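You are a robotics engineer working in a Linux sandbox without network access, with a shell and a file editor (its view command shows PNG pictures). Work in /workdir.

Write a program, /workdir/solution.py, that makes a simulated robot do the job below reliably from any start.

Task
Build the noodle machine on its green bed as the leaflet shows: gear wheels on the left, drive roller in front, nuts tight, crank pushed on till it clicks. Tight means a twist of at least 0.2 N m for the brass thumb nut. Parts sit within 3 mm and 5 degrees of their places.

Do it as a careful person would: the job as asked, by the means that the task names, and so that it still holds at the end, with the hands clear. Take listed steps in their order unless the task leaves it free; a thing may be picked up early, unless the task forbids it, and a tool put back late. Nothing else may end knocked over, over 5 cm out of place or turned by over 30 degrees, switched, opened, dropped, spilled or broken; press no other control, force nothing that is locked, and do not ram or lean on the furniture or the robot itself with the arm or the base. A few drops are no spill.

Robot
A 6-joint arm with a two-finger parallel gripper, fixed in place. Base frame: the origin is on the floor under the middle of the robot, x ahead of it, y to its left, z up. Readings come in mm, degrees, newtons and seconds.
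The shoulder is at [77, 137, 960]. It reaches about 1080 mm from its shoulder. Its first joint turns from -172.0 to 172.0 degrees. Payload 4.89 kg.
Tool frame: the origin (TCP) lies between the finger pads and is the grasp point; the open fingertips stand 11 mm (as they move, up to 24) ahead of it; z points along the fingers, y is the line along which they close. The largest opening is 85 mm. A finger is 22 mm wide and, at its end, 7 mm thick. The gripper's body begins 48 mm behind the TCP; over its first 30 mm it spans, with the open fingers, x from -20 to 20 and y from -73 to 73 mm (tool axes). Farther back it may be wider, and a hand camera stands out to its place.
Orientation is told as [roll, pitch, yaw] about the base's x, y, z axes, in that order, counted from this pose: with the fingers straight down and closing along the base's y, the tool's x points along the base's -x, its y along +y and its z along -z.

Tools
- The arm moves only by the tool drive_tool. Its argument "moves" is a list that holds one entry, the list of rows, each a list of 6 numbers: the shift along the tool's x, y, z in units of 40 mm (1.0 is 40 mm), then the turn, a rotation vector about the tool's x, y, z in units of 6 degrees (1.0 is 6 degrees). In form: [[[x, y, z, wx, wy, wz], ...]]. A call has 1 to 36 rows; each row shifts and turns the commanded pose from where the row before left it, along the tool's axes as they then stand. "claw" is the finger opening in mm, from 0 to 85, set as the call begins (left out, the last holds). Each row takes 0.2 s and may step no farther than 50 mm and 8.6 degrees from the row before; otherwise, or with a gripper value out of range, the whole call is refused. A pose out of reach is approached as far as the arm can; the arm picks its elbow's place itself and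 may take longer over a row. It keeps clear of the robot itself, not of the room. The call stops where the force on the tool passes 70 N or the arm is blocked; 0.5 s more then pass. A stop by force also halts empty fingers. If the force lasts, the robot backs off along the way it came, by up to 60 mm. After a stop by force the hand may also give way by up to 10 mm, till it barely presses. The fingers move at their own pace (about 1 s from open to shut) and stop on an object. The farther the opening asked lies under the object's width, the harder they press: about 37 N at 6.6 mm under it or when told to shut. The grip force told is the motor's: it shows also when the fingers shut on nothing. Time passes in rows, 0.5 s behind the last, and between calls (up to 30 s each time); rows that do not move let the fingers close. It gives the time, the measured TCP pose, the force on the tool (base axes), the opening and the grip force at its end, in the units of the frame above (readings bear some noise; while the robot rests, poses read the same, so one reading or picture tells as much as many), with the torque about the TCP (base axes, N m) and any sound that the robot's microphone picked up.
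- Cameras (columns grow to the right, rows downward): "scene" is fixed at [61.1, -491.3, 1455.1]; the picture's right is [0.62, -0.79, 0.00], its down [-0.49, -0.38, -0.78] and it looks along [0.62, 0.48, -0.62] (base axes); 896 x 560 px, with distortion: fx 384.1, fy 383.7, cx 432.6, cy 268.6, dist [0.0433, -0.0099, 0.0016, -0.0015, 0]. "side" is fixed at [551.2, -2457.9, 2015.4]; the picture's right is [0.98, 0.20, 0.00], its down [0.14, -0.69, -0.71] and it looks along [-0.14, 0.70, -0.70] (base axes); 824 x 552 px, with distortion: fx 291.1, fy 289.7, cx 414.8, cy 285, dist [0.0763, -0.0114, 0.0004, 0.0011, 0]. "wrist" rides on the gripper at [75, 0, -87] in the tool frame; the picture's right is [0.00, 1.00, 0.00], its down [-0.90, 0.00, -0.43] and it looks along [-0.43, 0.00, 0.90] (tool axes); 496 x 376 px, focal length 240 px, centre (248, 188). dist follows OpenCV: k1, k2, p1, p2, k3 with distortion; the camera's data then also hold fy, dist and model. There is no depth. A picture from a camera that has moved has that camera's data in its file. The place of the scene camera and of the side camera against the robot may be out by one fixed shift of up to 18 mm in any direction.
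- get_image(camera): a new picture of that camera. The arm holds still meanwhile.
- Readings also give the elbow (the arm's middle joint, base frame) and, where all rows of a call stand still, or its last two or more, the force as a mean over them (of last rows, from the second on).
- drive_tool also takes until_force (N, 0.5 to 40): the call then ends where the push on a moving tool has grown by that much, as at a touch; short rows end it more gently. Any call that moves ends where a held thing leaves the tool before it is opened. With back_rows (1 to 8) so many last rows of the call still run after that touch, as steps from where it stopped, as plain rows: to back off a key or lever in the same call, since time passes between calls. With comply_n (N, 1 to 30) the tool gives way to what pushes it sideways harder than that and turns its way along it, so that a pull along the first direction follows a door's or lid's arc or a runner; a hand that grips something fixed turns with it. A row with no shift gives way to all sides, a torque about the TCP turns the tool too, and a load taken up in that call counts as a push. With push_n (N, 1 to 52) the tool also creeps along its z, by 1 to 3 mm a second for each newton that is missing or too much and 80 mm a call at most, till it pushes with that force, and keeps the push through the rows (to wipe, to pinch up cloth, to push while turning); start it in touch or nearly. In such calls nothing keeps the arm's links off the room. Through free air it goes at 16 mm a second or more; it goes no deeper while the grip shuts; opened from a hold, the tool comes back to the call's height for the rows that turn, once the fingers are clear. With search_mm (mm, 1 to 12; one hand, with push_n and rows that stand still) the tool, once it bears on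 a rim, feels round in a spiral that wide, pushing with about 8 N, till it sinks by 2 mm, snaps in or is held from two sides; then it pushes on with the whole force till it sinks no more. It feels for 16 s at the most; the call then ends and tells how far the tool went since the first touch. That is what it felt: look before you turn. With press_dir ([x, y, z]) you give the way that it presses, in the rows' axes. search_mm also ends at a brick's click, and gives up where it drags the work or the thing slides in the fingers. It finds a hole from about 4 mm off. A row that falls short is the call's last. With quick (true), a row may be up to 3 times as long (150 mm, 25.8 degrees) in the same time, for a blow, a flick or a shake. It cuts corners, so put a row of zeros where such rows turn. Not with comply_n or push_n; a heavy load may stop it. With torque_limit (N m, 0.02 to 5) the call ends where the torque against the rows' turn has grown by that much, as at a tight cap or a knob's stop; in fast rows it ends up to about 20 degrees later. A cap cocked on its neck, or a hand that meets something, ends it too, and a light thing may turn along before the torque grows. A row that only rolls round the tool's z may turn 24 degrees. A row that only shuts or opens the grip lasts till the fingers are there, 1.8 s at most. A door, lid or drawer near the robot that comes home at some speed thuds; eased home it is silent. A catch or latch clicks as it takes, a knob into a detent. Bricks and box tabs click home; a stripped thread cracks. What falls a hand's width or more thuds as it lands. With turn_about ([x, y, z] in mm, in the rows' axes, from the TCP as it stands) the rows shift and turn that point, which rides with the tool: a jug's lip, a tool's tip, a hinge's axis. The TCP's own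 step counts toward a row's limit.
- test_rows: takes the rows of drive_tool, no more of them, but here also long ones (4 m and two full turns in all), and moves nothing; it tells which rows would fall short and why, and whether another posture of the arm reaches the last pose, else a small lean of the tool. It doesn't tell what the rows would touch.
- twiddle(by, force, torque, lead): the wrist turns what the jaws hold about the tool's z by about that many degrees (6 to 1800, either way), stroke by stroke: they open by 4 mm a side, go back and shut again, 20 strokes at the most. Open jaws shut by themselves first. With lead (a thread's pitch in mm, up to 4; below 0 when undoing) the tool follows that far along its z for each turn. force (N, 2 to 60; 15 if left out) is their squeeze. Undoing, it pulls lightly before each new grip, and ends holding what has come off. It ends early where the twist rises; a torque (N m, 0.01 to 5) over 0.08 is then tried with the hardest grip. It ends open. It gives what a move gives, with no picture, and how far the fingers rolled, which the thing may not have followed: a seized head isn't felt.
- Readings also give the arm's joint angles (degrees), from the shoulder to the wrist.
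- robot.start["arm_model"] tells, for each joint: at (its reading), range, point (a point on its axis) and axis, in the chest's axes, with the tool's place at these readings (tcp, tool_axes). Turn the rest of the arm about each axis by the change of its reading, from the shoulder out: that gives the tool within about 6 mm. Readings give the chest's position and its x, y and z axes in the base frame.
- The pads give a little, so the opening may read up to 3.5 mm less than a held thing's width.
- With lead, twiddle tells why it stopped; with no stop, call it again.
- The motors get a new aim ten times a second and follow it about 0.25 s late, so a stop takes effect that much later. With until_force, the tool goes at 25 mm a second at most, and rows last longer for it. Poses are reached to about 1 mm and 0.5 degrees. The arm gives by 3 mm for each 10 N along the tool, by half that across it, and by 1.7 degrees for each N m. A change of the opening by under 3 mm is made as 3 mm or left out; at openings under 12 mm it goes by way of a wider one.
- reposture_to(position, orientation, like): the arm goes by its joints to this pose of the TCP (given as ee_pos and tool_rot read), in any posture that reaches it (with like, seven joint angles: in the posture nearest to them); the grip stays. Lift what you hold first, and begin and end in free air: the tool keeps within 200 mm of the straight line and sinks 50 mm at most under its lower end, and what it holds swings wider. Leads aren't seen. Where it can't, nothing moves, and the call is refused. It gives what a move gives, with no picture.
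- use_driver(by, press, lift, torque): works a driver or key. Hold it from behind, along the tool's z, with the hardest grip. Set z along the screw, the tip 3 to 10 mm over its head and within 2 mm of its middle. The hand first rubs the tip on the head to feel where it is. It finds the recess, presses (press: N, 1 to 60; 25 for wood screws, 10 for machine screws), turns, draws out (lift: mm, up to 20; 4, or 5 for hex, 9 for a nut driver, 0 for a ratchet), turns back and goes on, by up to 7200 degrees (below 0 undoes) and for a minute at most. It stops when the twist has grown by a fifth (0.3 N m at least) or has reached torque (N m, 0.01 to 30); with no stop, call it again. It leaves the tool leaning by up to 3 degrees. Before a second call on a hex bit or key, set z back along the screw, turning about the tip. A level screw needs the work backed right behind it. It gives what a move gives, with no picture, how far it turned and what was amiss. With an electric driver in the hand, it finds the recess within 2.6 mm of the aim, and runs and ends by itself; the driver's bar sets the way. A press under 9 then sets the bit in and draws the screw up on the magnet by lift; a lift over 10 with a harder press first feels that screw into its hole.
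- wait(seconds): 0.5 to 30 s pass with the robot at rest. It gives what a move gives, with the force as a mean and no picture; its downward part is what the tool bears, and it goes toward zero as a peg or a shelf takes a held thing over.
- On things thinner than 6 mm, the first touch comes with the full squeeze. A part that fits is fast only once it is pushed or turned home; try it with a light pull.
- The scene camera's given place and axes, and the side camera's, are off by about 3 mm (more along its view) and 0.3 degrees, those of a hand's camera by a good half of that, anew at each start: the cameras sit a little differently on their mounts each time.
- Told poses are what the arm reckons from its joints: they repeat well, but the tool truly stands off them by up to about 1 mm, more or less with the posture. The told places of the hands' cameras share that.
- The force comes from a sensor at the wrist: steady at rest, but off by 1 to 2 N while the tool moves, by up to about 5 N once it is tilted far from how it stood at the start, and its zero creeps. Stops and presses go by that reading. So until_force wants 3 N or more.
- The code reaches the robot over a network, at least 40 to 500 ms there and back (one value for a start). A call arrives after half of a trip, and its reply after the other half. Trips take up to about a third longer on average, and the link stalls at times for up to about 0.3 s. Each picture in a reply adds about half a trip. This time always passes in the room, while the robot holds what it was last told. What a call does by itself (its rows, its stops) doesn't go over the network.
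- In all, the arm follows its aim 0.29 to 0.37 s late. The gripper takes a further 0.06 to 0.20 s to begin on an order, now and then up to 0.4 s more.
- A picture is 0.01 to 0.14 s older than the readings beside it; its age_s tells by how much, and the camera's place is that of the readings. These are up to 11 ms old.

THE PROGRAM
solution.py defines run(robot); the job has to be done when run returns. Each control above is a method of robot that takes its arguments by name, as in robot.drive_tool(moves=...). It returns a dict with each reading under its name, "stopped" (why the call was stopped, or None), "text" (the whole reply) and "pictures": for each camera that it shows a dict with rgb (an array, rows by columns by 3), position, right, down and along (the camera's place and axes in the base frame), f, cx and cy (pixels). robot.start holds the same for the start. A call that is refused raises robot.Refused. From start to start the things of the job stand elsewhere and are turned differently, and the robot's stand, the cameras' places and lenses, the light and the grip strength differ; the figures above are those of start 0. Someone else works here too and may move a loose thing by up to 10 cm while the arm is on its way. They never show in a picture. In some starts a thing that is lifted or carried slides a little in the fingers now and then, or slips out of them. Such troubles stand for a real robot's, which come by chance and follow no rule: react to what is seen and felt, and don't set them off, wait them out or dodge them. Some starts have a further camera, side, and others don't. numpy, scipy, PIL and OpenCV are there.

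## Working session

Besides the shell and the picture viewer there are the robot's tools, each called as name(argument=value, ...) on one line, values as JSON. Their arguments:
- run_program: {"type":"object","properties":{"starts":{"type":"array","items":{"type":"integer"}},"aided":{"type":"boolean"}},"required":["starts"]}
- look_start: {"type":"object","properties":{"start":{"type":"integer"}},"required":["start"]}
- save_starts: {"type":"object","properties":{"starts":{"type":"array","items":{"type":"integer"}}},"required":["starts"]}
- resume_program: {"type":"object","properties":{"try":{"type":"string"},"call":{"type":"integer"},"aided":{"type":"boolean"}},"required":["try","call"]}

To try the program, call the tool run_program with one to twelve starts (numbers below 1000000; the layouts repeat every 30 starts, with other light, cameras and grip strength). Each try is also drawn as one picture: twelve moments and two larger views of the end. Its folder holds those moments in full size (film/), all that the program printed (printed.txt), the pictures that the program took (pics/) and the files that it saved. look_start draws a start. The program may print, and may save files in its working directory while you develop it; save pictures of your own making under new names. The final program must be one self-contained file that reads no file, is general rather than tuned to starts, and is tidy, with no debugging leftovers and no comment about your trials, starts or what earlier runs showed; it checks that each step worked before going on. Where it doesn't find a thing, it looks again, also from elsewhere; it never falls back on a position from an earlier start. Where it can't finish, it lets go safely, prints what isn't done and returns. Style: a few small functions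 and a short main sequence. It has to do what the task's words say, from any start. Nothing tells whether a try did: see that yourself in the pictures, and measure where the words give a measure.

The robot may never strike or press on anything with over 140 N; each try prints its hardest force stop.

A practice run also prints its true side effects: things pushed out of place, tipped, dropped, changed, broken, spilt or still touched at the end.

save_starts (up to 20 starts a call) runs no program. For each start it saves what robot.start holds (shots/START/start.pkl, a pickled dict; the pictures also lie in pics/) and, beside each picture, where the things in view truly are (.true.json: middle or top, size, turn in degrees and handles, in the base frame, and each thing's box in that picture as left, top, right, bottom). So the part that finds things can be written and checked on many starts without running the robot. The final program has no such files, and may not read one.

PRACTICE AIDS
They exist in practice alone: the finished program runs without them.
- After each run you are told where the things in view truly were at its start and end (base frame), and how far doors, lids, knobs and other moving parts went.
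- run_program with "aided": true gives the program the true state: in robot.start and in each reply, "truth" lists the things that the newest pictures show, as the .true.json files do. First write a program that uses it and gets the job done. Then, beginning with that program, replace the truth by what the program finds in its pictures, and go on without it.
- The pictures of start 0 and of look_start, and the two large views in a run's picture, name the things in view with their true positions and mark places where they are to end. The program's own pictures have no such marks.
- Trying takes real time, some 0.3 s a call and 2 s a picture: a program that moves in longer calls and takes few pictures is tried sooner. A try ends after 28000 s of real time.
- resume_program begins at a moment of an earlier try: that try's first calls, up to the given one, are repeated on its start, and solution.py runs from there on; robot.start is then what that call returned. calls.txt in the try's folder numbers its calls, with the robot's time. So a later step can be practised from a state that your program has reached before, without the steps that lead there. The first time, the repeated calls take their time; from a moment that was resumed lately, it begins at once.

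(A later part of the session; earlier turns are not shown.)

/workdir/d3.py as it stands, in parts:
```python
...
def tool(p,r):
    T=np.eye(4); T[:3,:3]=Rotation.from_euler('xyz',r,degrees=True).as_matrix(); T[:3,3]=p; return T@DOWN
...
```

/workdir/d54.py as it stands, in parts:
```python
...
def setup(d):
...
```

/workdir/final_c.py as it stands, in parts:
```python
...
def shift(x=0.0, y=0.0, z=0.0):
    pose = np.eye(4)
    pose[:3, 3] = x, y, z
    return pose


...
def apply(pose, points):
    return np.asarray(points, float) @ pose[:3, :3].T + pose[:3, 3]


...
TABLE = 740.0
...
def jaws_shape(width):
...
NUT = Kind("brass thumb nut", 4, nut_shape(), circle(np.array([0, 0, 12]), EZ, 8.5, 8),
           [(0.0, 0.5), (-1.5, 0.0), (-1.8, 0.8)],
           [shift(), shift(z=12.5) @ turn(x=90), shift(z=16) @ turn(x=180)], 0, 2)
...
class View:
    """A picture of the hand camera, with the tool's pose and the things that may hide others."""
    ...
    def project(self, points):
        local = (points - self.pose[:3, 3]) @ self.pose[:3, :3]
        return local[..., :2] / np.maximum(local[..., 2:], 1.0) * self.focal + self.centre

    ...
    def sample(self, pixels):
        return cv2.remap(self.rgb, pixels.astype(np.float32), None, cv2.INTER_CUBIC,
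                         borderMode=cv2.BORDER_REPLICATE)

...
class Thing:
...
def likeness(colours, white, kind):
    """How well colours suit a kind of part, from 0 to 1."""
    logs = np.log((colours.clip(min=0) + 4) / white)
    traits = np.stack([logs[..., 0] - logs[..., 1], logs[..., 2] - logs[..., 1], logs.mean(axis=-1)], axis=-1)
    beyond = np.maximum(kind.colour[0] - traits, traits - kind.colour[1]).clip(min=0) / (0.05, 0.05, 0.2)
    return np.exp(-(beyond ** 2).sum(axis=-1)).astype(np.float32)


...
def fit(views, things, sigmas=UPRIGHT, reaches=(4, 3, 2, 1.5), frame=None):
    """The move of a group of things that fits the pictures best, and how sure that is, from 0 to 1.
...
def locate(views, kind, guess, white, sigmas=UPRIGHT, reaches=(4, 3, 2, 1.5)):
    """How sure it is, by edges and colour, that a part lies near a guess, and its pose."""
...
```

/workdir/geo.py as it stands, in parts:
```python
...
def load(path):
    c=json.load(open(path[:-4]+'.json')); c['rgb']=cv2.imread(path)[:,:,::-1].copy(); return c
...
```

```bash
cd /workdir && cat src/h_work.py; cat d54.py lp.py mm.py ends.py
```

```text
# ---------------------------------------------------------------- handling

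IN_HAND = (3, 0.6, 3, 2, 4, 1.5)
SLIPS = ([(x, z, 0) for x, z in itertools.product((0, 8, -8), (0, 6, 12, 18))]
         + [(0, z, swing) for z, swing in itertools.product((2, 12), (10, -10, 22, -22))])
FREE = (2, 2, 2, 2, 2, 2)
TIGHT, PITCH = 0.35, 1.25


class Fitter(Bench):
    """Takes parts from the table and sets them into the machine."""

    def __init__(self, arm):
        super().__init__(arm)
        self.missed, self.least_room = [], 1

    def fall(self, job, seat, tool, width, but=()):
        """How far above its seat a part has to be let go for the fingers to have room, or None."""
        for height in np.arange(job.stop, job.fall + 0.1, 0.5):
            if all(self.clearance(self.bed.pose @ job.before(seat, height) @ tool, opening, but) > 0.3
                   for opening in (width + 4, width)):
                return height
        return None

    def grip_room(self, thing, grip):
        """The clearance that the hand has on its way to a grip."""
        tool = thing.pose @ grip.start
        if tool[2, 2] > -0.45 or self.arm.kinematics.solve(shift(z=50) @ tool) is None:
            return -100.0
        return min(self.clearance(tool @ shift(z=-back), grip.opening, [thing]) + back / 20 for back in (0, 40))

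    def choose(self, job, things):
        """The part, the grip and the seat that leave the hand the most room, or None."""
        best = np.inf, None
        for grip, thing in itertools.product(job.grips, things):
            cost = grip.cost + 3 * self.missed.count(grip)
            room = self.grip_room(thing, grip) if cost < best[0] else -100
            cost += 1.5 * max(5 - room, 0)
            for seat in job.seats if room > self.least_room and cost < best[0] else ():
                fall = self.fall(job, seat, grip.tool, grip.width, [thing])
                ends = [self.arm.kinematics.solve(pose) for pose in (
                    thing.pose @ grip.start, self.bed.pose @ shift(z=130 - seat[2, 3] / 2) @ seat @ grip.tool)]
                if fall is not None and ends[1] is not None:
                    twist = max(abs(ends[0][5]), abs(ends[1][5]), 90) - 90
                    snug = 3 - self.clearance(self.bed.pose @ job.before(seat, fall) @ grip.tool, grip.width + 4)
                    total = cost + (fall - job.stop) / 5 + twist / 40 + max(snug, 0) / 2
                    best = min(best, (total, (thing, grip, seat)), key=lambda option: option[0])
        if best[1]: debug("choose", best[0], best[1][1].cost, best[1][1].width, best[1][1].tool[:3, 3], best[1][1].tool[:3, 2])
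        return best[1]

    def sight(self, thing, grip):
        """Looks at a part from close over its grip, to see whether it is still there and just where."""
        tool = thing.pose @ grip.start
        for back in (110, 150, 190):
            if self.clearance(tool @ shift(z=-back), 85) > 16:
                self.travel(tool @ shift(z=-back), claw=85)
                view = self.arm.look()
                break
        else:
            view = self.look_at(thing.pose[:3, 3], 260)
        self.update(view)
        if thing not in self.loose:
            raise Trouble(f"the {thing.kind.name} is not where it was")

    def check_hold(self, view):
        """Measures how the part lies in the fingers, also where it has slid or swung in them."""
        def attempt(guess):
            move, sure = fit([view], [Thing(self.held.kind, guess)], IN_HAND, (8, 5, 3, 2, 1.5), view.tool)
            return sure, move @ guess

        if self.held.shape.gleaming:
            return
        self.screened([view])
        pads = shift(z=fingertip(self.arm.width) - 7)
        slips = [view.tool @ pads @ shift(x, 0, z) @ turn(y=swing) @ inv(pads) @ self.held.pose
                 for x, z, swing in SLIPS]
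        sure, pose = likeliest(attempt, view.tool @ self.held.pose, slips)
        debug("hold", sure, between(np.eye(4), inv(view.tool) @ pose @ inv(self.held.pose)), self.arm.width, self.arm.force)
        if sure < 0.33:
            raise Trouble(f"the {self.held.kind.name} does not show clearly in the fingers")
        snap(view, [Thing(self.held.kind, pose)])
        self.held.pose = inv(view.tool) @ pose

    def check_machine(self, view):
        """Measures where the machine stands, as seen from this posture of the arm."""
        machine = [self.bed, *self.built]
        self.screened([view])
        if self.held:
            view.things.append((self.held.shape, view.tool @ self.held.pose))
        move, sure = fit([view], machine, (0.6, 0.6, 0.4, 0.01, 0.01, 0.2), (3, 2, 1.5))
        debug("machine", sure, between(self.bed.pose, move @ self.bed.pose))
        for thing in machine if sure > 0.3 else ():
            thing.pose = move @ thing.pose
        snap(view, machine)

    def pick(self, thing, grip):
        """Takes hold of a part and lifts it a little."""
        arm, tool = self.arm, thing.pose @ grip.start
        self.travel(tool @ shift(z=-35), claw=grip.opening)
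        reached = arm.sink(tool, (0, 0), 2.5)
        if reached:
            arm.claw(0)
        debug("gripped", arm.width, arm.force, between(tool, arm.pose))
        if not (reached and max(1, grip.width - 3.5) < arm.width < grip.width + 2):
            self.missed.append(grip)
            self.forget(thing)
            self.let_go(grip.opening - 4)
            raise Trouble(f"the fingers did not close on the {thing.kind.name}")
        self.loose.remove(thing)
        self.held = Thing(thing.kind, shift(*between(arm.pose, tool)[:3] * (1, 0, 1)) @ inv(grip.tool))
        arm.grasp = arm.width
        arm.move(shift(z=15) @ tool, 6)
        try:
            self.check_hold(arm.look())
            if norm(between(inv(grip.tool), self.held.pose)[:3]) > 12:
                raise Trouble(f"the {thing.kind.name} has slid in the fingers")
        except Trouble:
            self.set_down(tool)
            self.loose.append(thing)
            raise

    def aim_at(self, job, seat, distance):
        """The pose of the tool that has the held part a distance before a seat."""
        return self.bed.pose @ job.before(seat, distance) @ inv(self.held.pose)

    def bring(self, job, seat):
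        """Carries the part to just before where it enters the machine, and sets it there by sight."""
        self.travel(self.aim_at(job, seat, job.entry + 13))
        view = self.arm.look()
        self.check_hold(view)
        self.check_machine(view)
        self.arm.align(self.aim_at(job, seat, job.entry + 3), self.held.pose[2, 3])

    def insert(self, job, seat, width):
        """Takes the part in as far as the fingers have room; where it catches, the hand feels for the way."""
        arm, way = self.arm, -self.bed.pose[:3, :3] @ job.out
        for _ in range(3):
            self.bring(job, seat)
            fall = self.fall(job, seat, inv(self.held.pose), width)
            debug("fall", fall, between(self.aim_at(job, seat, job.entry + 3), arm.pose))
            if fall is None:
                raise Trouble(f"the {job.kind.name} has slid too far in the fingers")
            depth, slack = (fall, 1.5) if fall > job.stop else (fall - 1.5, 4)
            goal = self.aim_at(job, seat, depth)
            if arm.sink(goal, (8, 4), slack):
                debug("lowered", arm.short_of(goal, way), arm.force, bool(arm.reply["stopped"]))
                return
            arm.press(way, 8, search_mm=3)
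            left = arm.short_of(goal, way)
            debug("searched", left, between(goal, arm.pose), arm.reply["stopped"])
            if left < slack or arm.sink(shift(*way * left) @ arm.aim, (8, 4), slack):
                return
            out = -way * (job.entry + 8 - depth - arm.short_of(goal, way))
            arm.move(shift(*out) @ arm.aim, 10)
        raise Trouble(f"the {job.kind.name} does not go in")

    def let_go(self, width):
        """Opens the fingers a little and draws them back."""
        arm = self.arm
        arm.claw(max(width + 4, 12))
        self.held = None
        arm.move(arm.aim @ shift(z=-40), 12)

    def set_down(self, tool):
        """Lowers the hand to a pose till the held part touches, and lets it go."""
        self.arm.touch(shift(z=-3) @ tool, 4, (0, 12))
        self.let_go(self.arm.width + 2)

    def landings(self, job, seat):
        """Poses near which a part may lie after it was let go: a crank swings, and a comb may catch by one end."""
        if job.kind is CRANK:
            poses = [SHAFT @ shift(x) @ turn(x=roll) for x in (1, 5) for roll in range(0, 360, 6)]
        else:
            poses = [pose for height in np.arange(job.stop, min(job.entry, 14) + 1, 3.5)
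                     for pose in around(job.before(seat, height), 4)]
        if job.kind is COMB:
            poses += [job.before(seat, 10.5) @ shift(3 * end) @ turn(y=-8 * end) for end in (1, -1)]
        return [self.bed.pose @ pose for pose in poses]

    def inspect(self, job, seat):
        """Looks where a part was let go; from a second side if that leaves a doubt, as it does with a thin comb."""
        views, yaw = [], heading(-self.arm.aim[:3, 0])
        if job.kind is CRANK:
            seat, yaw = SHAFT @ turn(x=-90), heading(self.bed.pose[:3, 1])
        for swing in (0, 70):
            views.append(self.look_at(apply(self.bed.pose @ seat, (0, 0, 0)), 230, yaw + swing))
            self.check_machine(views[-1])
            findings = [locate(self.screened(views), job.kind, guess, self.white, FREE, (5, 3, 2, 1.5))
                        for guess in self.landings(job, seat)]
            sure, pose = surest((sure + 0.08 * (self.misfit(job, pose) < 1), pose) for sure, pose in findings)
            debug("inspect", job.name, sure, self.misfit(job, pose), between(self.bed.pose @ seat, pose))
            snap(views[-1], [Thing(job.kind, pose)])
            if sure > 0.5 and self.misfit(job, pose) < 0.8 and job.kind is not COMB:
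                break
        if sure > 0.36:
            self.loose.append(Thing(job.kind, pose))

    def misfit(self, job, pose):
        """How far a part is from where it slides to by itself; 1 is the most that counts as in place."""
        errors = []
        for seat in job.seats:
            target, axis = self.bed.pose @ job.before(seat, job.stop), job.kind.axis
            angle = norm(between(target, pose)[3:]) if axis is None else np.degrees(norm((target - pose)[:3, axis]))
            errors.append(max(norm(between(target, pose)[:3]) / job.play, angle / 4))
        return min(errors)

    def set_in(self, job):
        """Takes a part for a job, sets it into the machine and looks how it lies there."""
        things = self.at_hand(job.kind)
        things = [thing for thing in things if self.on_bed(thing.pose)] or things
        plan = self.choose(job, things)
        if plan:
            self.sight(*plan[:2])
            plan = self.choose(job, plan[:1])
        if not plan:
            return self.turn_over(things[0])
        thing, grip, seat = plan
        self.pick(thing, grip)
        self.arm.heard = ""
        self.insert(job, seat, grip.width)
        if job.kind is CRANK and "snap" not in self.arm.heard:
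            self.push_on()
        self.let_go(grip.width)
        self.inspect(job, seat)

    def on_bed(self, pose):
        return np.all(np.abs(apply(inv(self.bed.pose), pose[:3, 3])[:2]) < (100, 82))

    def screw_down(self, job, nut):
        """Turns a nut that sits on its post till it is down and the twist has twice risen to tight."""
        arm, seat, height, stops = self.arm, self.bed.pose @ job.seats[0], job.stop, 0
        yaw = turn(z=arm.kinematics.bearing(seat[:3, 3]))
        self.travel(level(seat) @ shift(z=height + 35) @ yaw @ NUT_GRIPS[0].tool, claw=36)
        for _ in range(8):
            arm.align(level(seat) @ shift(z=height + 0.5) @ turn(z=heading(-arm.pose[:3, 0])) @ NUT_GRIPS[0].tool)
            tight = arm.twiddle(by=900, force=15, torque=TIGHT, lead=PITCH)
            view = self.screened([arm.look()], [nut])
            sure, nut.pose = surest(locate(view, NUT, shift(z=z) @ seat, self.white, (0.5, 0.5, 2, 0.01, 0.01, 0.01))
                                    for z in (0, 3, 6, 9))
            height = max(0, nut.pose[2, 3] - seat[2, 3])
            debug("nut", height, sure)
            stops = stops + 1 if tight else 0
            if stops > 1 and height < 3.5 or sure < 0.25:
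                break
        arm.move(shift(z=40) @ arm.aim, 12)
        if stops < 2 or height > 3.5:
            self.loose.remove(nut)
            raise Trouble(f"the {job.name} does not screw down")

    def push_on(self):
        """Pushes the held crank on; where it does not click, a light lift tells whether it is on the shaft at all."""
        arm, out = self.arm, self.bed.pose[:3, 0]
        arm.press(-out, 20)
        arm.touch(shift(*out * 1.5) @ arm.aim, 30)
        rest = arm.aim
        if "snap" not in arm.heard:
            on_shaft = arm.touch(shift(*out + 4 * EZ) @ rest, 5, (5, 0))
            arm.move(rest if on_shaft else shift(*out * 25) @ rest, 10)
            if not on_shaft:
                raise Trouble("the crank has missed its shaft")

    def push_home(self):
        """Pushes on the crank's hub with the shut fingers till it clicks."""
        arm, way = self.arm, -self.bed.pose[:3, 0]
        tool = self.bed.pose @ SHAFT @ shift(26 + 11, 0, -6) @ turn(z=180) @ DOWN @ shift(z=-fingertip(0))
        self.travel(shift(*-way * 25) @ tool, claw=0)
        arm.touch(shift(*way * 3) @ tool, 8)
        for force in (20, 35, 50):
            if "snap" not in arm.heard:
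                arm.press(way, force)
        debug("pushed", arm.heard, arm.short_of(tool, way))
        arm.move(shift(*-way * 25) @ tool, 10)
        if "snap" not in arm.heard:
            raise Trouble("the crank does not click")

    def free_place(self, kind, rest, tool, width):
        """A place at which a part that is held in some way can be left at rest, and taken on from; or None."""
        onward = onward_grips(kind, rest)
        for place in self.free_places(kind, rest) if kind is COMB or is_steep(rest @ tool) else ():
            if (place @ tool)[2, 2] < -0.6 and all(
                    self.clearance(place @ tool @ shift(z=-back), width) > 2 + back / 8 for back in (0, 40)):
                if kind is COMB or any(self.grip_room(Thing(kind, place), grip) > 3 for grip in onward):
                    return place
        return None

    def put_down(self, rests):
        """Sets the held part down gently, out of the way, in the first of the rests that there is room for."""
        arm, kind = self.arm, self.held.kind
        places = (self.free_place(kind, rest, inv(self.held.pose), arm.width + 8) for rest in rests)
        place = next((place for place in places if place is not None), None)
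        if place is None:
            raise Trouble(f"there is no place to put the {kind.name} down")
        self.travel(shift(z=30) @ place @ inv(self.held.pose))
        with contextlib.suppress(Trouble):
            self.check_hold(arm.look())
        tool = place @ inv(self.held.pose)
        arm.align(shift(z=25) @ tool)
        self.set_down(tool)
        debug("put down", place[:3, 3], place[2, :3])
        if lies_plain(kind, place):
            self.loose.append(Thing(kind, place))

    def regrip(self, thing):
        """A grip by which a part can be put down as near to upright as may be, or None."""
        rooms = [(self.grip_room(thing, grip), grip) for grip in GRIPS[thing.kind]]
        merits = [(min(room, 4) - 3 * self.missed.count(grip), grip) for room, grip in rooms if room > self.least_room]
        cleared = copy.copy(self)
        cleared.loose = [other for other in self.loose if other is not thing]
        for rest in thing.kind.ways:
            options = [(merit - 6 * max((thing.pose @ grip.start)[2, 2], (rest @ grip.tool)[2, 2]), grip)
                       for merit, grip in merits if thing.kind is COMB or is_steep(rest @ grip.tool)]
            for _, grip in best_first(options)[:4]:
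                if cleared.free_place(thing.kind, rest, grip.tool, grip.width + 8) is not None:
                    return grip
        return None

    def turn_over(self, thing):
        """Lays a part that offers no grip for its job down in a better way, or else clears a neighbour away."""
        gaps = [(-gap((thing.shape, thing.pose), (other.shape, other.pose), 50), other)
                for other in self.loose if other not in (thing, *self.racked())]
        for part in [thing] + [other for nearness, other in best_first(gaps)[:2] if nearness > -50]:
            self.shunned = [] if part is thing else [part]
            grip = self.regrip(part)
            debug("turn over", part.kind.name, part.pose[:3, 3], part.pose[2, :3], grip and grip.width)
            if grip:
                self.sight(part, grip)
                self.pick(part, grip)
                return self.put_down(part.kind.ways)
        self.forget(thing)
        self.least_room = max(self.least_room - 2.5, -4)
        raise Trouble(f"there is no free grip on the {thing.kind.name}")

    def recover(self, job):
        """Empties the hand and finds out where the parts lie now: near the hand, else on the whole table."""
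        if self.arm.grasp:
            self.put_down(self.held.kind.ways)
        self.held, spot = None, self.last_seen.pop(job.kind, self.arm.pose[:3, 3])
        if job.kind in self.missing() and self.on_bed(shift(*spot)):
            self.inspect(job, job.seats[0])
        if not self.placed(job):
            self.look_round(spot, job.kind)
        if job.kind in self.missing() and not self.placed(job):
            self.survey(job.kind)
        if not self.at_hand(job.kind):
            raise Trouble(f"a {job.kind.name} is not to be found")

    def complete(self, job):
        """Does a step of the leaflet, again if need be, till its part is seen in place."""
        self.missed, self.shunned, self.least_room = [], [], 1
        reason = f"the {job.name} does not stay in its place"
        for attempt in range(12):
            try:
                if attempt or not self.at_hand(job.kind):
                    self.recover(job)
                if not self.placed(job):
                    self.set_in(job)
                for thing in self.placed(job)[:1]:
                    if job.kind is NUT:
                        self.screw_down(job, thing)
                    if job.kind is CRANK and "snap" not in self.arm.heard:
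                        self.push_home()
                    self.loose.remove(thing)
                    self.built.append(thing)
                    return
            except Trouble as trouble:
                debug("TROUBLE", job.name, trouble, self.arm.pose[:3, 3], self.arm.width)
                print(f"Setback with the {job.name}: {trouble}.")
                reason = trouble
        raise Trouble(reason)

    def placed(self, job):
        return [thing for thing in self.at_hand(job.kind) if self.misfit(job, thing.pose) < 1]

    def withdraw(self):
        """Puts down what the hand still holds, and takes the open hand up and out of the way."""
        with contextlib.suppress(Trouble):
            if self.arm.grasp:
                self.put_down(self.held.kind.ways)
        with contextlib.suppress(Trouble):
            if self.arm.grasp:
                self.set_down(shift(z=TABLE - self.arm.aim[2, 3]) @ self.arm.aim)
            self.held = None
            if self.bed:
                self.travel(self.viewpoint(self.bed.pose[:3, 3], 400), claw=85)


def run(robot):
    fitter, jobs = Fitter(Arm(robot)), list(JOBS)
    try:
        fitter.get_bearings()
        while jobs:
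            fitter.complete(jobs[0])
            del jobs[0]
    except Trouble as trouble:
        print(f"Stopped, as {trouble}. Not done: {', '.join(job.name for job in jobs)}.")
    fitter.withdraw()
from dev import *
def setup(d):
    fs=[f for f in sorted(glob.glob(d+'/pics/*_wrist.png')) if '/000_' not in f]
    P=[load(f) for f in fs[:12]]
    class A:
        correction=np.eye(4); bias=np.zeros(3)
    b=Bench(A); it=iter(P)
    def look(*a):
        v=View(next(it),A.correction); v.things=[(jaws_shape(85),v.tool)]; return v
    b.look_at=look
    view=look(); b.white=table_colour([view])
    sure,pose,*_=surest(search([view],[np.array([620.,0,0])],[BED],b.white,420))
    if sure<0.55: return None,None
    b.bed=Thing(BED,pose if pose[:2,1]@pose[:2,3]>0 else pose@turn(z=180))
    b.calibrate()
    views=b.screened([look() for _ in range(7)])
    return b,views
if __name__=='__main__':
    d='runs/033_start109'
    b,views=setup(d)
    b.find_leaflet(views)
    print(b.leaflet and b.leaflet.pose)
    v=View(load(d+'/pics/578_wrist.png'),b.arm.correction)
    print(v.tool)
    if b.leaflet:
        for dz in (-15,0,30,60,90,120):
            print(dz,[gap(p,(LEAFLET.shape,b.leaflet.pose),100) for p in hand(shift(z=dz)@v.tool,13)])
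        ims=[draw(View(load(d+f'/pics/{n}_wrist.png'),b.arm.correction),[(LEAFLET.shape,b.leaflet.pose)],2,full=True) for n in ('564','566','568','570')]
        cv2.imwrite('v/a.png',np.vstack([np.hstack(ims[:2]),np.hstack(ims[2:])]))
# lp.py run from to : pictures with call numbers and camera places
import sys,glob,json
d=glob.glob(f'/workdir/runs/{sys.argv[1]}*')[0]
fs=sorted(int(f.split('/')[-1].split('_')[0]) for f in glob.glob(d+'/pics/*_wrist.png'))[1:]
cs=[int(l.split()[0]) for l in open(d+'/calls.txt') if 'get_image' in l]
print(len(fs),' '.join(f"{f}/c{c}:{','.join(str(int(v)) for v in json.load(open(f'{d}/pics/{f:03d}_wrist.json'))['position'])}" for f,c in list(zip(fs,cs))[int(sys.argv[2]):int(sys.argv[3])]))
# mm.py run cols scale crop(x0,y0,x1,y1 of the turned picture) numbers...
import sys,glob,cv2,numpy as np
d=glob.glob(f'/workdir/runs/{sys.argv[1]}*')[0]; cols,sc=int(sys.argv[2]),float(sys.argv[3]); x0,y0,x1,y1=map(int,sys.argv[4].split(',')); t=[]
for n in sys.argv[5:]:
    i=(255*(cv2.imread(f'{d}/pics/{int(n):03d}_wrist.png')[::-1,::-1]/255.)**0.8).astype(np.uint8)[y0:y1,x0:x1]; i=cv2.resize(i,None,fx=sc,fy=sc,interpolation=cv2.INTER_CUBIC if sc>=1 else cv2.INTER_AREA); cv2.putText(i,n,(5,18),0,0.6,(0,255,255),2); t.append(i)
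while len(t)%cols: t.append(t[0]*0)
cv2.imwrite('/workdir/v/a.png',np.vstack([np.hstack(t[k:k+cols]) for k in range(0,len(t),cols)]))
# ends.py run : first/last scene moment and last wrist picture for each start
import sys,glob,cv2,numpy as np
rows=[]
for d in sorted(glob.glob(f'/workdir/runs/{sys.argv[1]}_*')):
    fs=sorted(glob.glob(d+'/film/*.png')); ws=sorted(glob.glob(d+'/pics/*_wrist.png'),key=lambda f:int(f.split('/')[-1].split('_')[0]))
    if not fs: continue
    t=[cv2.resize(cv2.imread(f),(480,300),interpolation=cv2.INTER_AREA) for f in (fs[0],fs[-1])]
    w=(255*(cv2.imread(ws[-1])[::-1,::-1]/255.)**0.7).astype(np.uint8)[50:350]
    r=np.hstack(t+[w]); cv2.putText(r,d.split('start')[1],(5,20),0,0.7,(0,255,255),2); rows.append(r)
cv2.imwrite('/workdir/v/ends.png',np.vstack(rows))
```

```bash
cd /workdir && cat dev.py | head -60; cat runs/038_start121/printed.txt | head -40; cat > d64.py <<'E'
from d54 import *
d='runs/038_start121'
b,views=setup(d)
print(b.white)
for n in (351,366,444,460,475,288,316,388,421):
    v=View(load(d+f'/pics/{n}_wrist.png'),b.arm.correction); v.things=[(jaws_shape(85),v.tool)]
    p=v.tool[:3,3]
    g=shift(p[0],p[1],TABLE)
    move,sure=fit([v],[Thing(NUT,g)],(3,3,.3,.01,.01,3),(3,2,1.5))
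    s2,pose=locate([v],NUT,g,b.white,(3,3,.3,.01,.01,3),(3,2,1.5))
    spots=apply(move@g,NUT.spots); c=v.sample(v.project(spots)[None])[0]
    print(n,p.round(),round(sure,2),round(s2,2),likeness(c,b.white,NUT).round(2),c.round()[[0,3,6]].tolist())
E
python3 d64.py; python3 ends.py 038
```

```text
import glob,os,pickle,json,sys,time
for _f in sorted(glob.glob('/workdir/src/*.py')): exec(compile(open(_f).read(),_f,'exec'))
from geo import load
from rect import pad
def draw(view,items,scale=3,margin=15,full=False,rad=14):
    im=cv2.resize((255*(view.rgb[:,:,::-1].clip(0,255)/255)**0.75).astype(np.uint8),None,fx=scale,fy=scale,interpolation=cv2.INTER_CUBIC)
    allp=[]
    for shape,pose in items:
        p,px,n=view.outline(shape,pose); o,c=view.find_edges(px,n,1.5); allp.append(px)
        for q,oo,cc in zip(px,o,c):
            cv2.circle(im,tuple(int(v) for v in ((q+0.5)*scale*16-8)),rad,(0,255,0) if cc>0.4 and abs(oo)<0.8 else (0,0,255),-1,cv2.LINE_AA,4)
    if not full and sum(map(len,allp)):
        a=np.vstack(allp); lo=np.maximum(a.min(0)-margin,0)*scale; hi=(a.max(0)+margin)*scale
        im=im[int(lo[1]):int(hi[1]),int(lo[0]):int(hi[0])]
    return np.ascontiguousarray(im[::-1,::-1])
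def truth(s):
    T={}
    for c in ['scene','wrist','side']:
        try: t=json.load(open(f'/workdir/shots/{s%30}/pics/000_{c}.true.json'))
        except: continue
        for x in t['things']: T[(x['name'],tuple(x['centre']))]=x
    return list(T.values())
np.set_printoptions(suppress=True,precision=2,linewidth=160)

def pics(run):
    d=glob.glob(f'/workdir/runs/{run}*')[0]
    calls=[l for l in open(d+'/replies.txt')]; fs=sorted(glob.glob(d+'/pics/*wrist.png')); fs=[f for f in fs if '/000_' not in f]
    out={}; w=85; k=0; n=sum('get_image' in l for l in calls); fs=fs[-n:]
    for l in calls:
        if 'width: ' in l: w=float(l.split('width: ')[1].split()[0])
        if 'get_image' in l: out[int(l[1:l.index(']')])]=(fs[k],w); k+=1
    return d,out
def state(run,call):
    d=glob.glob(f'/workdir/runs/{run}*')[0]
    class R: start={}
    return restore(R,f'{d}/state{call}.pkl')
def view_at(run,call,b):
    f,w=pics(run)[1][call]; v=View(load(f),b.arm.correction); v.things=[(jaws_shape(round(w)),v.tool)]; return v
Setback with the back left thumb nut: the fingers did not close on the brass thumb nut.
Setback with the front right thumb nut: the brass thumb nut is not where it was.
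Setback with the front right thumb nut: the brass thumb nut is not where it was.
Setback with the back right thumb nut: a part has slipped out of the fingers.
Setback with the back right thumb nut: the brass thumb nut is not where it was.
Setback with the back right thumb nut: the brass thumb nut is not where it was.
Setback with the back right thumb nut: the brass thumb nut is not where it was.
Setback with the back right thumb nut: the brass thumb nut is not where it was.
Setback with the back right thumb nut: the brass thumb nut is not where it was.
Setback with the back right thumb nut: the brass thumb nut is not where it was.
Setback with the back right thumb nut: the brass thumb nut is not where it was.
Setback with the back right thumb nut: the brass thumb nut is not where it was.
Setback with the back right thumb nut: the brass thumb nut is not where it was.
Setback with the back right thumb nut: the brass thumb nut is not where it was.
Setback with the back right thumb nut: the brass thumb nut is not where it was.
Stopped, as the brass thumb nut is not where it was. Not done: back right thumb nut, front left thumb nut, dough hopper, crank.
[0] cal [-1.7  -0.79 -1.14 -0.03 -0.06  0.15] 0.88 [466.22 319.61 753.96] 0.1 [152.1  150.16 139.97] [0. 0. 0.]
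[152.1  150.16 139.97]
351 [551. -12. 877.] 0.87 0.18 [0.23 0.16 0.13 0.16 0.13 0.13 0.13 0.14] [[255.0, 255.0, 252.0], [255.0, 255.0, 254.0], [255.0, 255.0, 255.0]]
366 [499.  47. 875.] 0.27 0.27 [1.   1.   1.   0.13 1.   0.13 1.   1.  ] [[98.0, 93.0, 82.0], [255.0, 255.0, 255.0], [125.0, 110.0, 82.0]]
444 [550. -13. 876.] 0.89 0.23 [0.25 0.27 0.14 0.13 0.21 0.14 0.13 0.2 ] [[255.0, 255.0, 252.0], [255.0, 255.0, 255.0], [255.0, 254.0, 254.0]]
460 [551. -11. 876.] 0.89 0.17 [0.13 0.13 0.13 0.13 0.16 0.13 0.12 0.13] [[255.0, 255.0, 255.0], [255.0, 255.0, 255.0], [255.0, 254.0, 255.0]]
475 [550. -12. 876.] 0.86 0.16 [0.13 0.14 0.13 0.13 0.14 0.13 0.13 0.14] [[254.0, 254.0, 254.0], [255.0, 255.0, 255.0], [255.0, 255.0, 255.0]]
288 [371. -14. 876.] 0.88 0.72 [0.94 0.94 0.87 0.19 0.14 0.13 0.51 0.94] [[255.0, 255.0, 215.0], [255.0, 254.0, 253.0], [255.0, 255.0, 247.0]]
316 [453.   4. 876.] 0.88 0.88 [0.92 0.94 0.93 0.14 0.15 0.9  0.93 0.92] [[255.0, 255.0, 194.0], [255.0, 255.0, 254.0], [255.0, 255.0, 211.0]]
388 [427.  49. 875.] 0.87 0.87 [0.97 0.95 0.92 0.59 0.38 0.52 0.87 0.94] [[255.0, 254.0, 226.0], [255.0, 254.0, 245.0], [254.0, 253.0, 240.0]]
421 [508.  47. 875.] 0.88 0.55 [0.77 0.66 0.4  0.29 0.2  0.26 0.38 0.61] [[255.0, 254.0, 242.0], [255.0, 254.0, 250.0], [255.0, 255.0, 249.0]]
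```

View /workdir/v/ends.png

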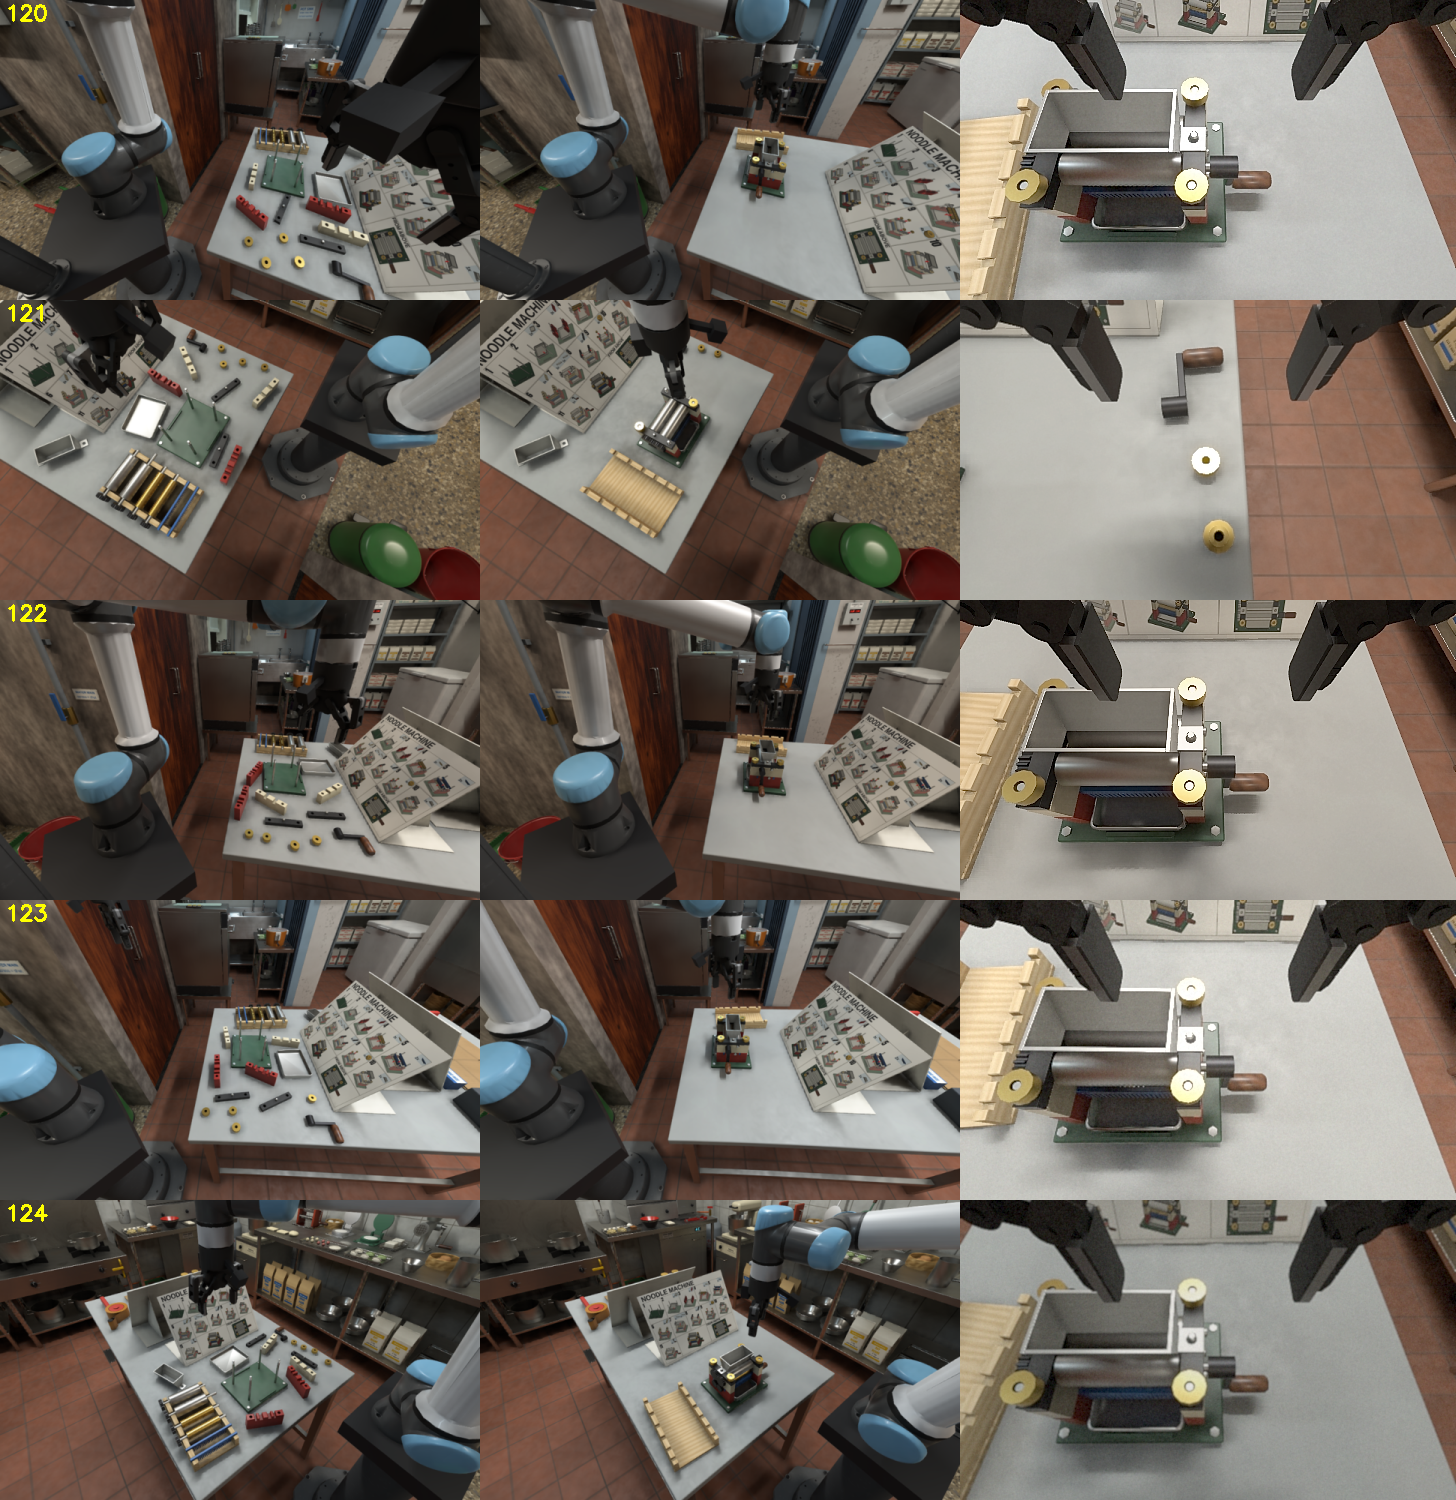

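```bash
cd /workdir && cat runs/038_start123/printed.txt; python3 lp.py 038_start123 11 32; sed -n 27,66p runs/038_start123/calls.txt | cut -c1-200; ls runs/038_start123
```

```text
Setback with the flour pan: a part has slipped out of the fingers.
Setback with the flour pan: the arm was stopped: stopped in row 18: the force on the tool passed its limit at 80 N (the readings are from after the stop); the commanded pose is now the measured one.
Setback with the back noodle comb: a part has slipped out of the fingers.
Setback with the front noodle comb: the fingers did not close on the noodle comb.
150 30/c24:494,-320,1106 33/c26:716,-209,970 39/c31:717,-208,876 43/c34:683,-131,1064 46/c36:633,-225,1065 48/c38:689,-315,1065 51/c40:730,-214,993 53/c42:664,-262,993 56/c44:673,-343,993 59/c46:637,-298,970 65/c51:637,-297,875 69/c54:593,-310,890 76/c60:673,-277,1065 78/c62:568,-289,1065 80/c64:526,-387,1064 83/c66:711,-242,971 88/c71:712,-242,876 91/c73:559,-141,895 100/c81:609,-189,972 102/c83:423,-196,993 108/c88:423,-196,898
27 89.3 s drive_tool
28 92.2 s drive_tool
29 93.9 s drive_tool
30 96.0 s drive_tool
31 96.4 s get_image
32 99.3 s drive_tool
33 102.4 s drive_tool
34 102.8 s get_image
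35 106.9 s drive_tool
36 107.5 s get_image
37 112.1 s drive_tool
38 112.5 s get_image
39 146.7 s drive_tool
40 147.1 s get_image
41 151.2 s drive_tool
42 151.7 s get_image
43 155.8 s drive_tool
44 156.4 s get_image
45 183.5 s drive_tool
46 184.0 s get_image
47 186.8 s drive_tool
48 189.7 s drive_tool
49 191.3 s drive_tool
50 193.4 s drive_tool
51 193.8 s get_image
52 199.6 s drive_tool
53 206.1 s drive_tool
54 206.4 s get_image
55 208.3 s drive_tool
56 210.9 s drive_tool
57 212.8 s drive_tool
58 215.0 s drive_tool
59 219.0 s drive_tool
60 219.5 s get_image
61 224.0 s drive_tool
62 224.5 s get_image
63 228.7 s drive_tool
64 229.2 s get_image
65 234.7 s drive_tool
66 235.2 s get_image
calls.txt
film
film.png
pics
printed.txt
solution.py
```

```bash
cd /workdir && python3 mm.py 038_start123 4 0.9 0,0,496,376 33 39 46 53 59 65 69 76 78 83 88 91
```

```text
(no output)
```

View /workdir/v/a.png

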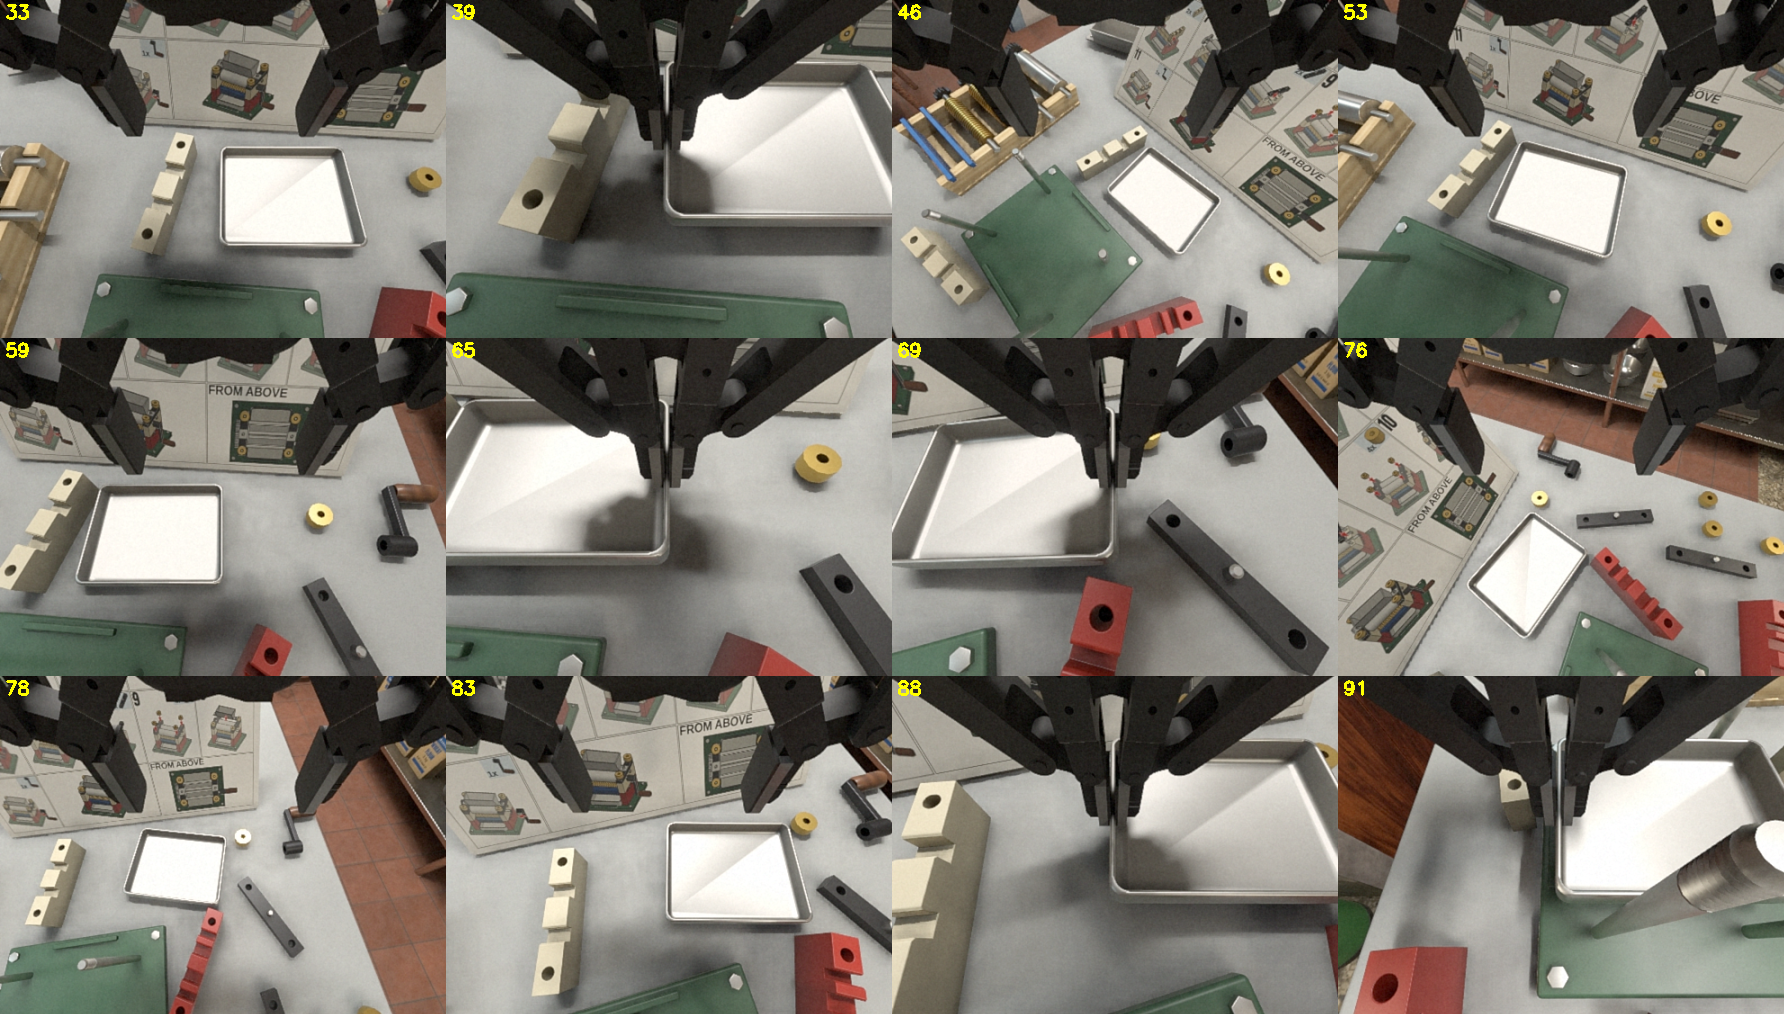

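```bash
cd /workdir && cat d63.py; cat src/z_main.py; ls shots | head -40; ls runs/038_start123/film; cat runs/038_start123/pics/065_wrist.json; ls runs/038_start123/pics | head -40
```

```text
from d54 import *
import geo,dev
d='runs/035_start117'; b,views=setup(d); b.find_leaflet(views); spots=[apply(b.bed.pose,(x,y,0)) for x,y in SURVEY]; b.find_rack(views,spots); b.hunt(views,spots,None)
b.built=[Thing(k.kind,b.bed.pose@k.seats[0]) for k in JOBS[:6]]; b.loose=[t for t in b.loose if t.kind not in (PAN,CHEEK,GROOVED,COMB)]
b.start=geo.start(27); b.arm.aim=View(load(d+'/pics/220_wrist.png'),b.arm.correction).tool; CALLS[0]=188; save(b)


import sys, os, pickle, json, time, traceback
np.set_printoptions(suppress=True,precision=2,linewidth=200)
LOG=None; CALLS=[0]; SN=[0]
def debug(*a):
    print(f'[{CALLS[0]}]',*[np.round(x,2) if isinstance(x,(float,np.ndarray,np.floating)) else x for x in a], file=LOG or sys.stdout, flush=True)
def snap(view,things):
    if LOG is None: return
    im=cv2.resize((255*(view.rgb[:,:,::-1].clip(0,255)/255)**0.75).astype(np.uint8),None,fx=2,fy=2,interpolation=cv2.INTER_CUBIC)
    for t in things:
        p,px,n=view.outline(t.shape,t.pose); o,c=view.find_edges(px,n,1.5)
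        for q,oo,cc in zip(px,o,c):
            cv2.circle(im,tuple(int(v) for v in ((q+0.5)*32-8)),12,(0,255,0) if cc>0.4 and abs(oo)<0.8 else (0,0,255),-1,cv2.LINE_AA,4)
    SN[0]+=1; cv2.imwrite(f's{CALLS[0]:03d}_{SN[0]:03d}.jpg',im[::-1,::-1])
class Counted:
    def __init__(self,robot): self.r=robot; self.start=robot.start; self.Refused=robot.Refused
    def __getattr__(self,n):
        f=getattr(self.r,n)
        def g(**k):
            CALLS[0]+=1; r=f(**k)
            with open('replies.txt','a') as o: print(f'[{CALLS[0]}]',n,{a:b for a,b in k.items() if a!='moves'},len(k.get('moves',[[]])[0]),r['text'].replace('\n',' | '),file=o)
            return r
        return g
KINDS={k.name:k for k in KIT+[BED,RACK,LEAFLET]}
def save(b):
    P=lambda t:t and (t.kind.name,t.pose)
    pickle.dump(dict(start={k:v for k,v in b.start.items() if k!='pictures'},arm=(b.arm.correction,b.arm.bias,b.arm.aim),white=b.white,one=[P(t) for t in (b.bed,b.leaflet,b.rack,b.held)],loose=[P(t) for t in b.loose],built=[P(t) for t in b.built],calls=CALLS[0]),open(f'state{CALLS[0]}.pkl','wb'))
    debug('SAVED')
def restore(robot,f):
    d=pickle.load(open(f,'rb')); now=robot.start; robot.start=d['start']; arm=Arm(robot); b=Fitter(arm); b.start=d['start']
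    arm.correction,arm.bias,arm.aim=d['arm']
    if 'ee_pos' in now:
        arm.read(now); assert norm(between(arm.aim,arm.pose))<3,'replay differs'
    else: arm.pose=arm.aim; arm.width=85; arm.joints=arm.kinematics.solve(arm.aim)
    T=lambda p:p and Thing(KINDS[p[0]],p[1])
    b.white=d['white']; b.bed,b.leaflet,b.rack,b.held=map(T,d['one']); b.far_side=Thing(FAR_SIDE,b.bed.pose); b.loose=list(map(T,d['loose'])); b.built=list(map(T,d['built'])); CALLS[0]=d['calls']
    return b
plain_run=run
def run(robot):
    global LOG
    LOG=open('log.txt','w'); fresh='arm_model' in robot.start and robot.start.get('t',0)<0.1; robot=Counted(robot); t0=time.time()
    try:
        exec(EXP,dict(globals(),robot=robot,fresh=fresh))
    except Exception:
        traceback.print_exc(file=LOG); print(traceback.format_exc()[-300:])
    print('real',round(time.time()-t0))
0
1
10
11
12
13
14
15
16
17
18
19
2
20
21
22
23
24
25
26
27
28
29
3
30
31
4
5
6
60
61
7
8
9
00_0s.png
01_52s.png
02_156s.png
03_219s.png
04_320s.png
05_444s.png
06_672s.png
07_955s.png
08_1332s.png
09_1607s.png
10_1974s.png
11_2220s.png
{"position": [637.2, -297.4, 875.4], "right": [0.6573, 0.7537, 0.0011], "down": [0.6795, -0.5932, 0.4316], "along": [0.326, -0.2829, -0.9021], "f": 239.8, "cx": 248.0, "cy": 188.0, "age_s": 0.03}000_scene.json
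000_scene.png
000_side.json
000_side.png
000_wrist.json
000_wrist.png
002_wrist.json
002_wrist.png
005_wrist.json
005_wrist.png
007_wrist.json
007_wrist.png
010_wrist.json
010_wrist.png
012_wrist.json
012_wrist.png
015_wrist.json
015_wrist.png
017_wrist.json
017_wrist.png
020_wrist.json
020_wrist.png
022_wrist.json
022_wrist.png
025_wrist.json
025_wrist.png
027_wrist.json
027_wrist.png
030_wrist.json
030_wrist.png
033_wrist.json
033_wrist.png
039_wrist.json
039_wrist.png
043_wrist.json
043_wrist.png
046_wrist.json
046_wrist.png
048_wrist.json
048_wrist.png
```

save_starts(starts=[123])

```text
shots/123: start.pkl, pics/000_scene.true.json, pics/000_wrist.true.json, pics/000_side.true.json
```

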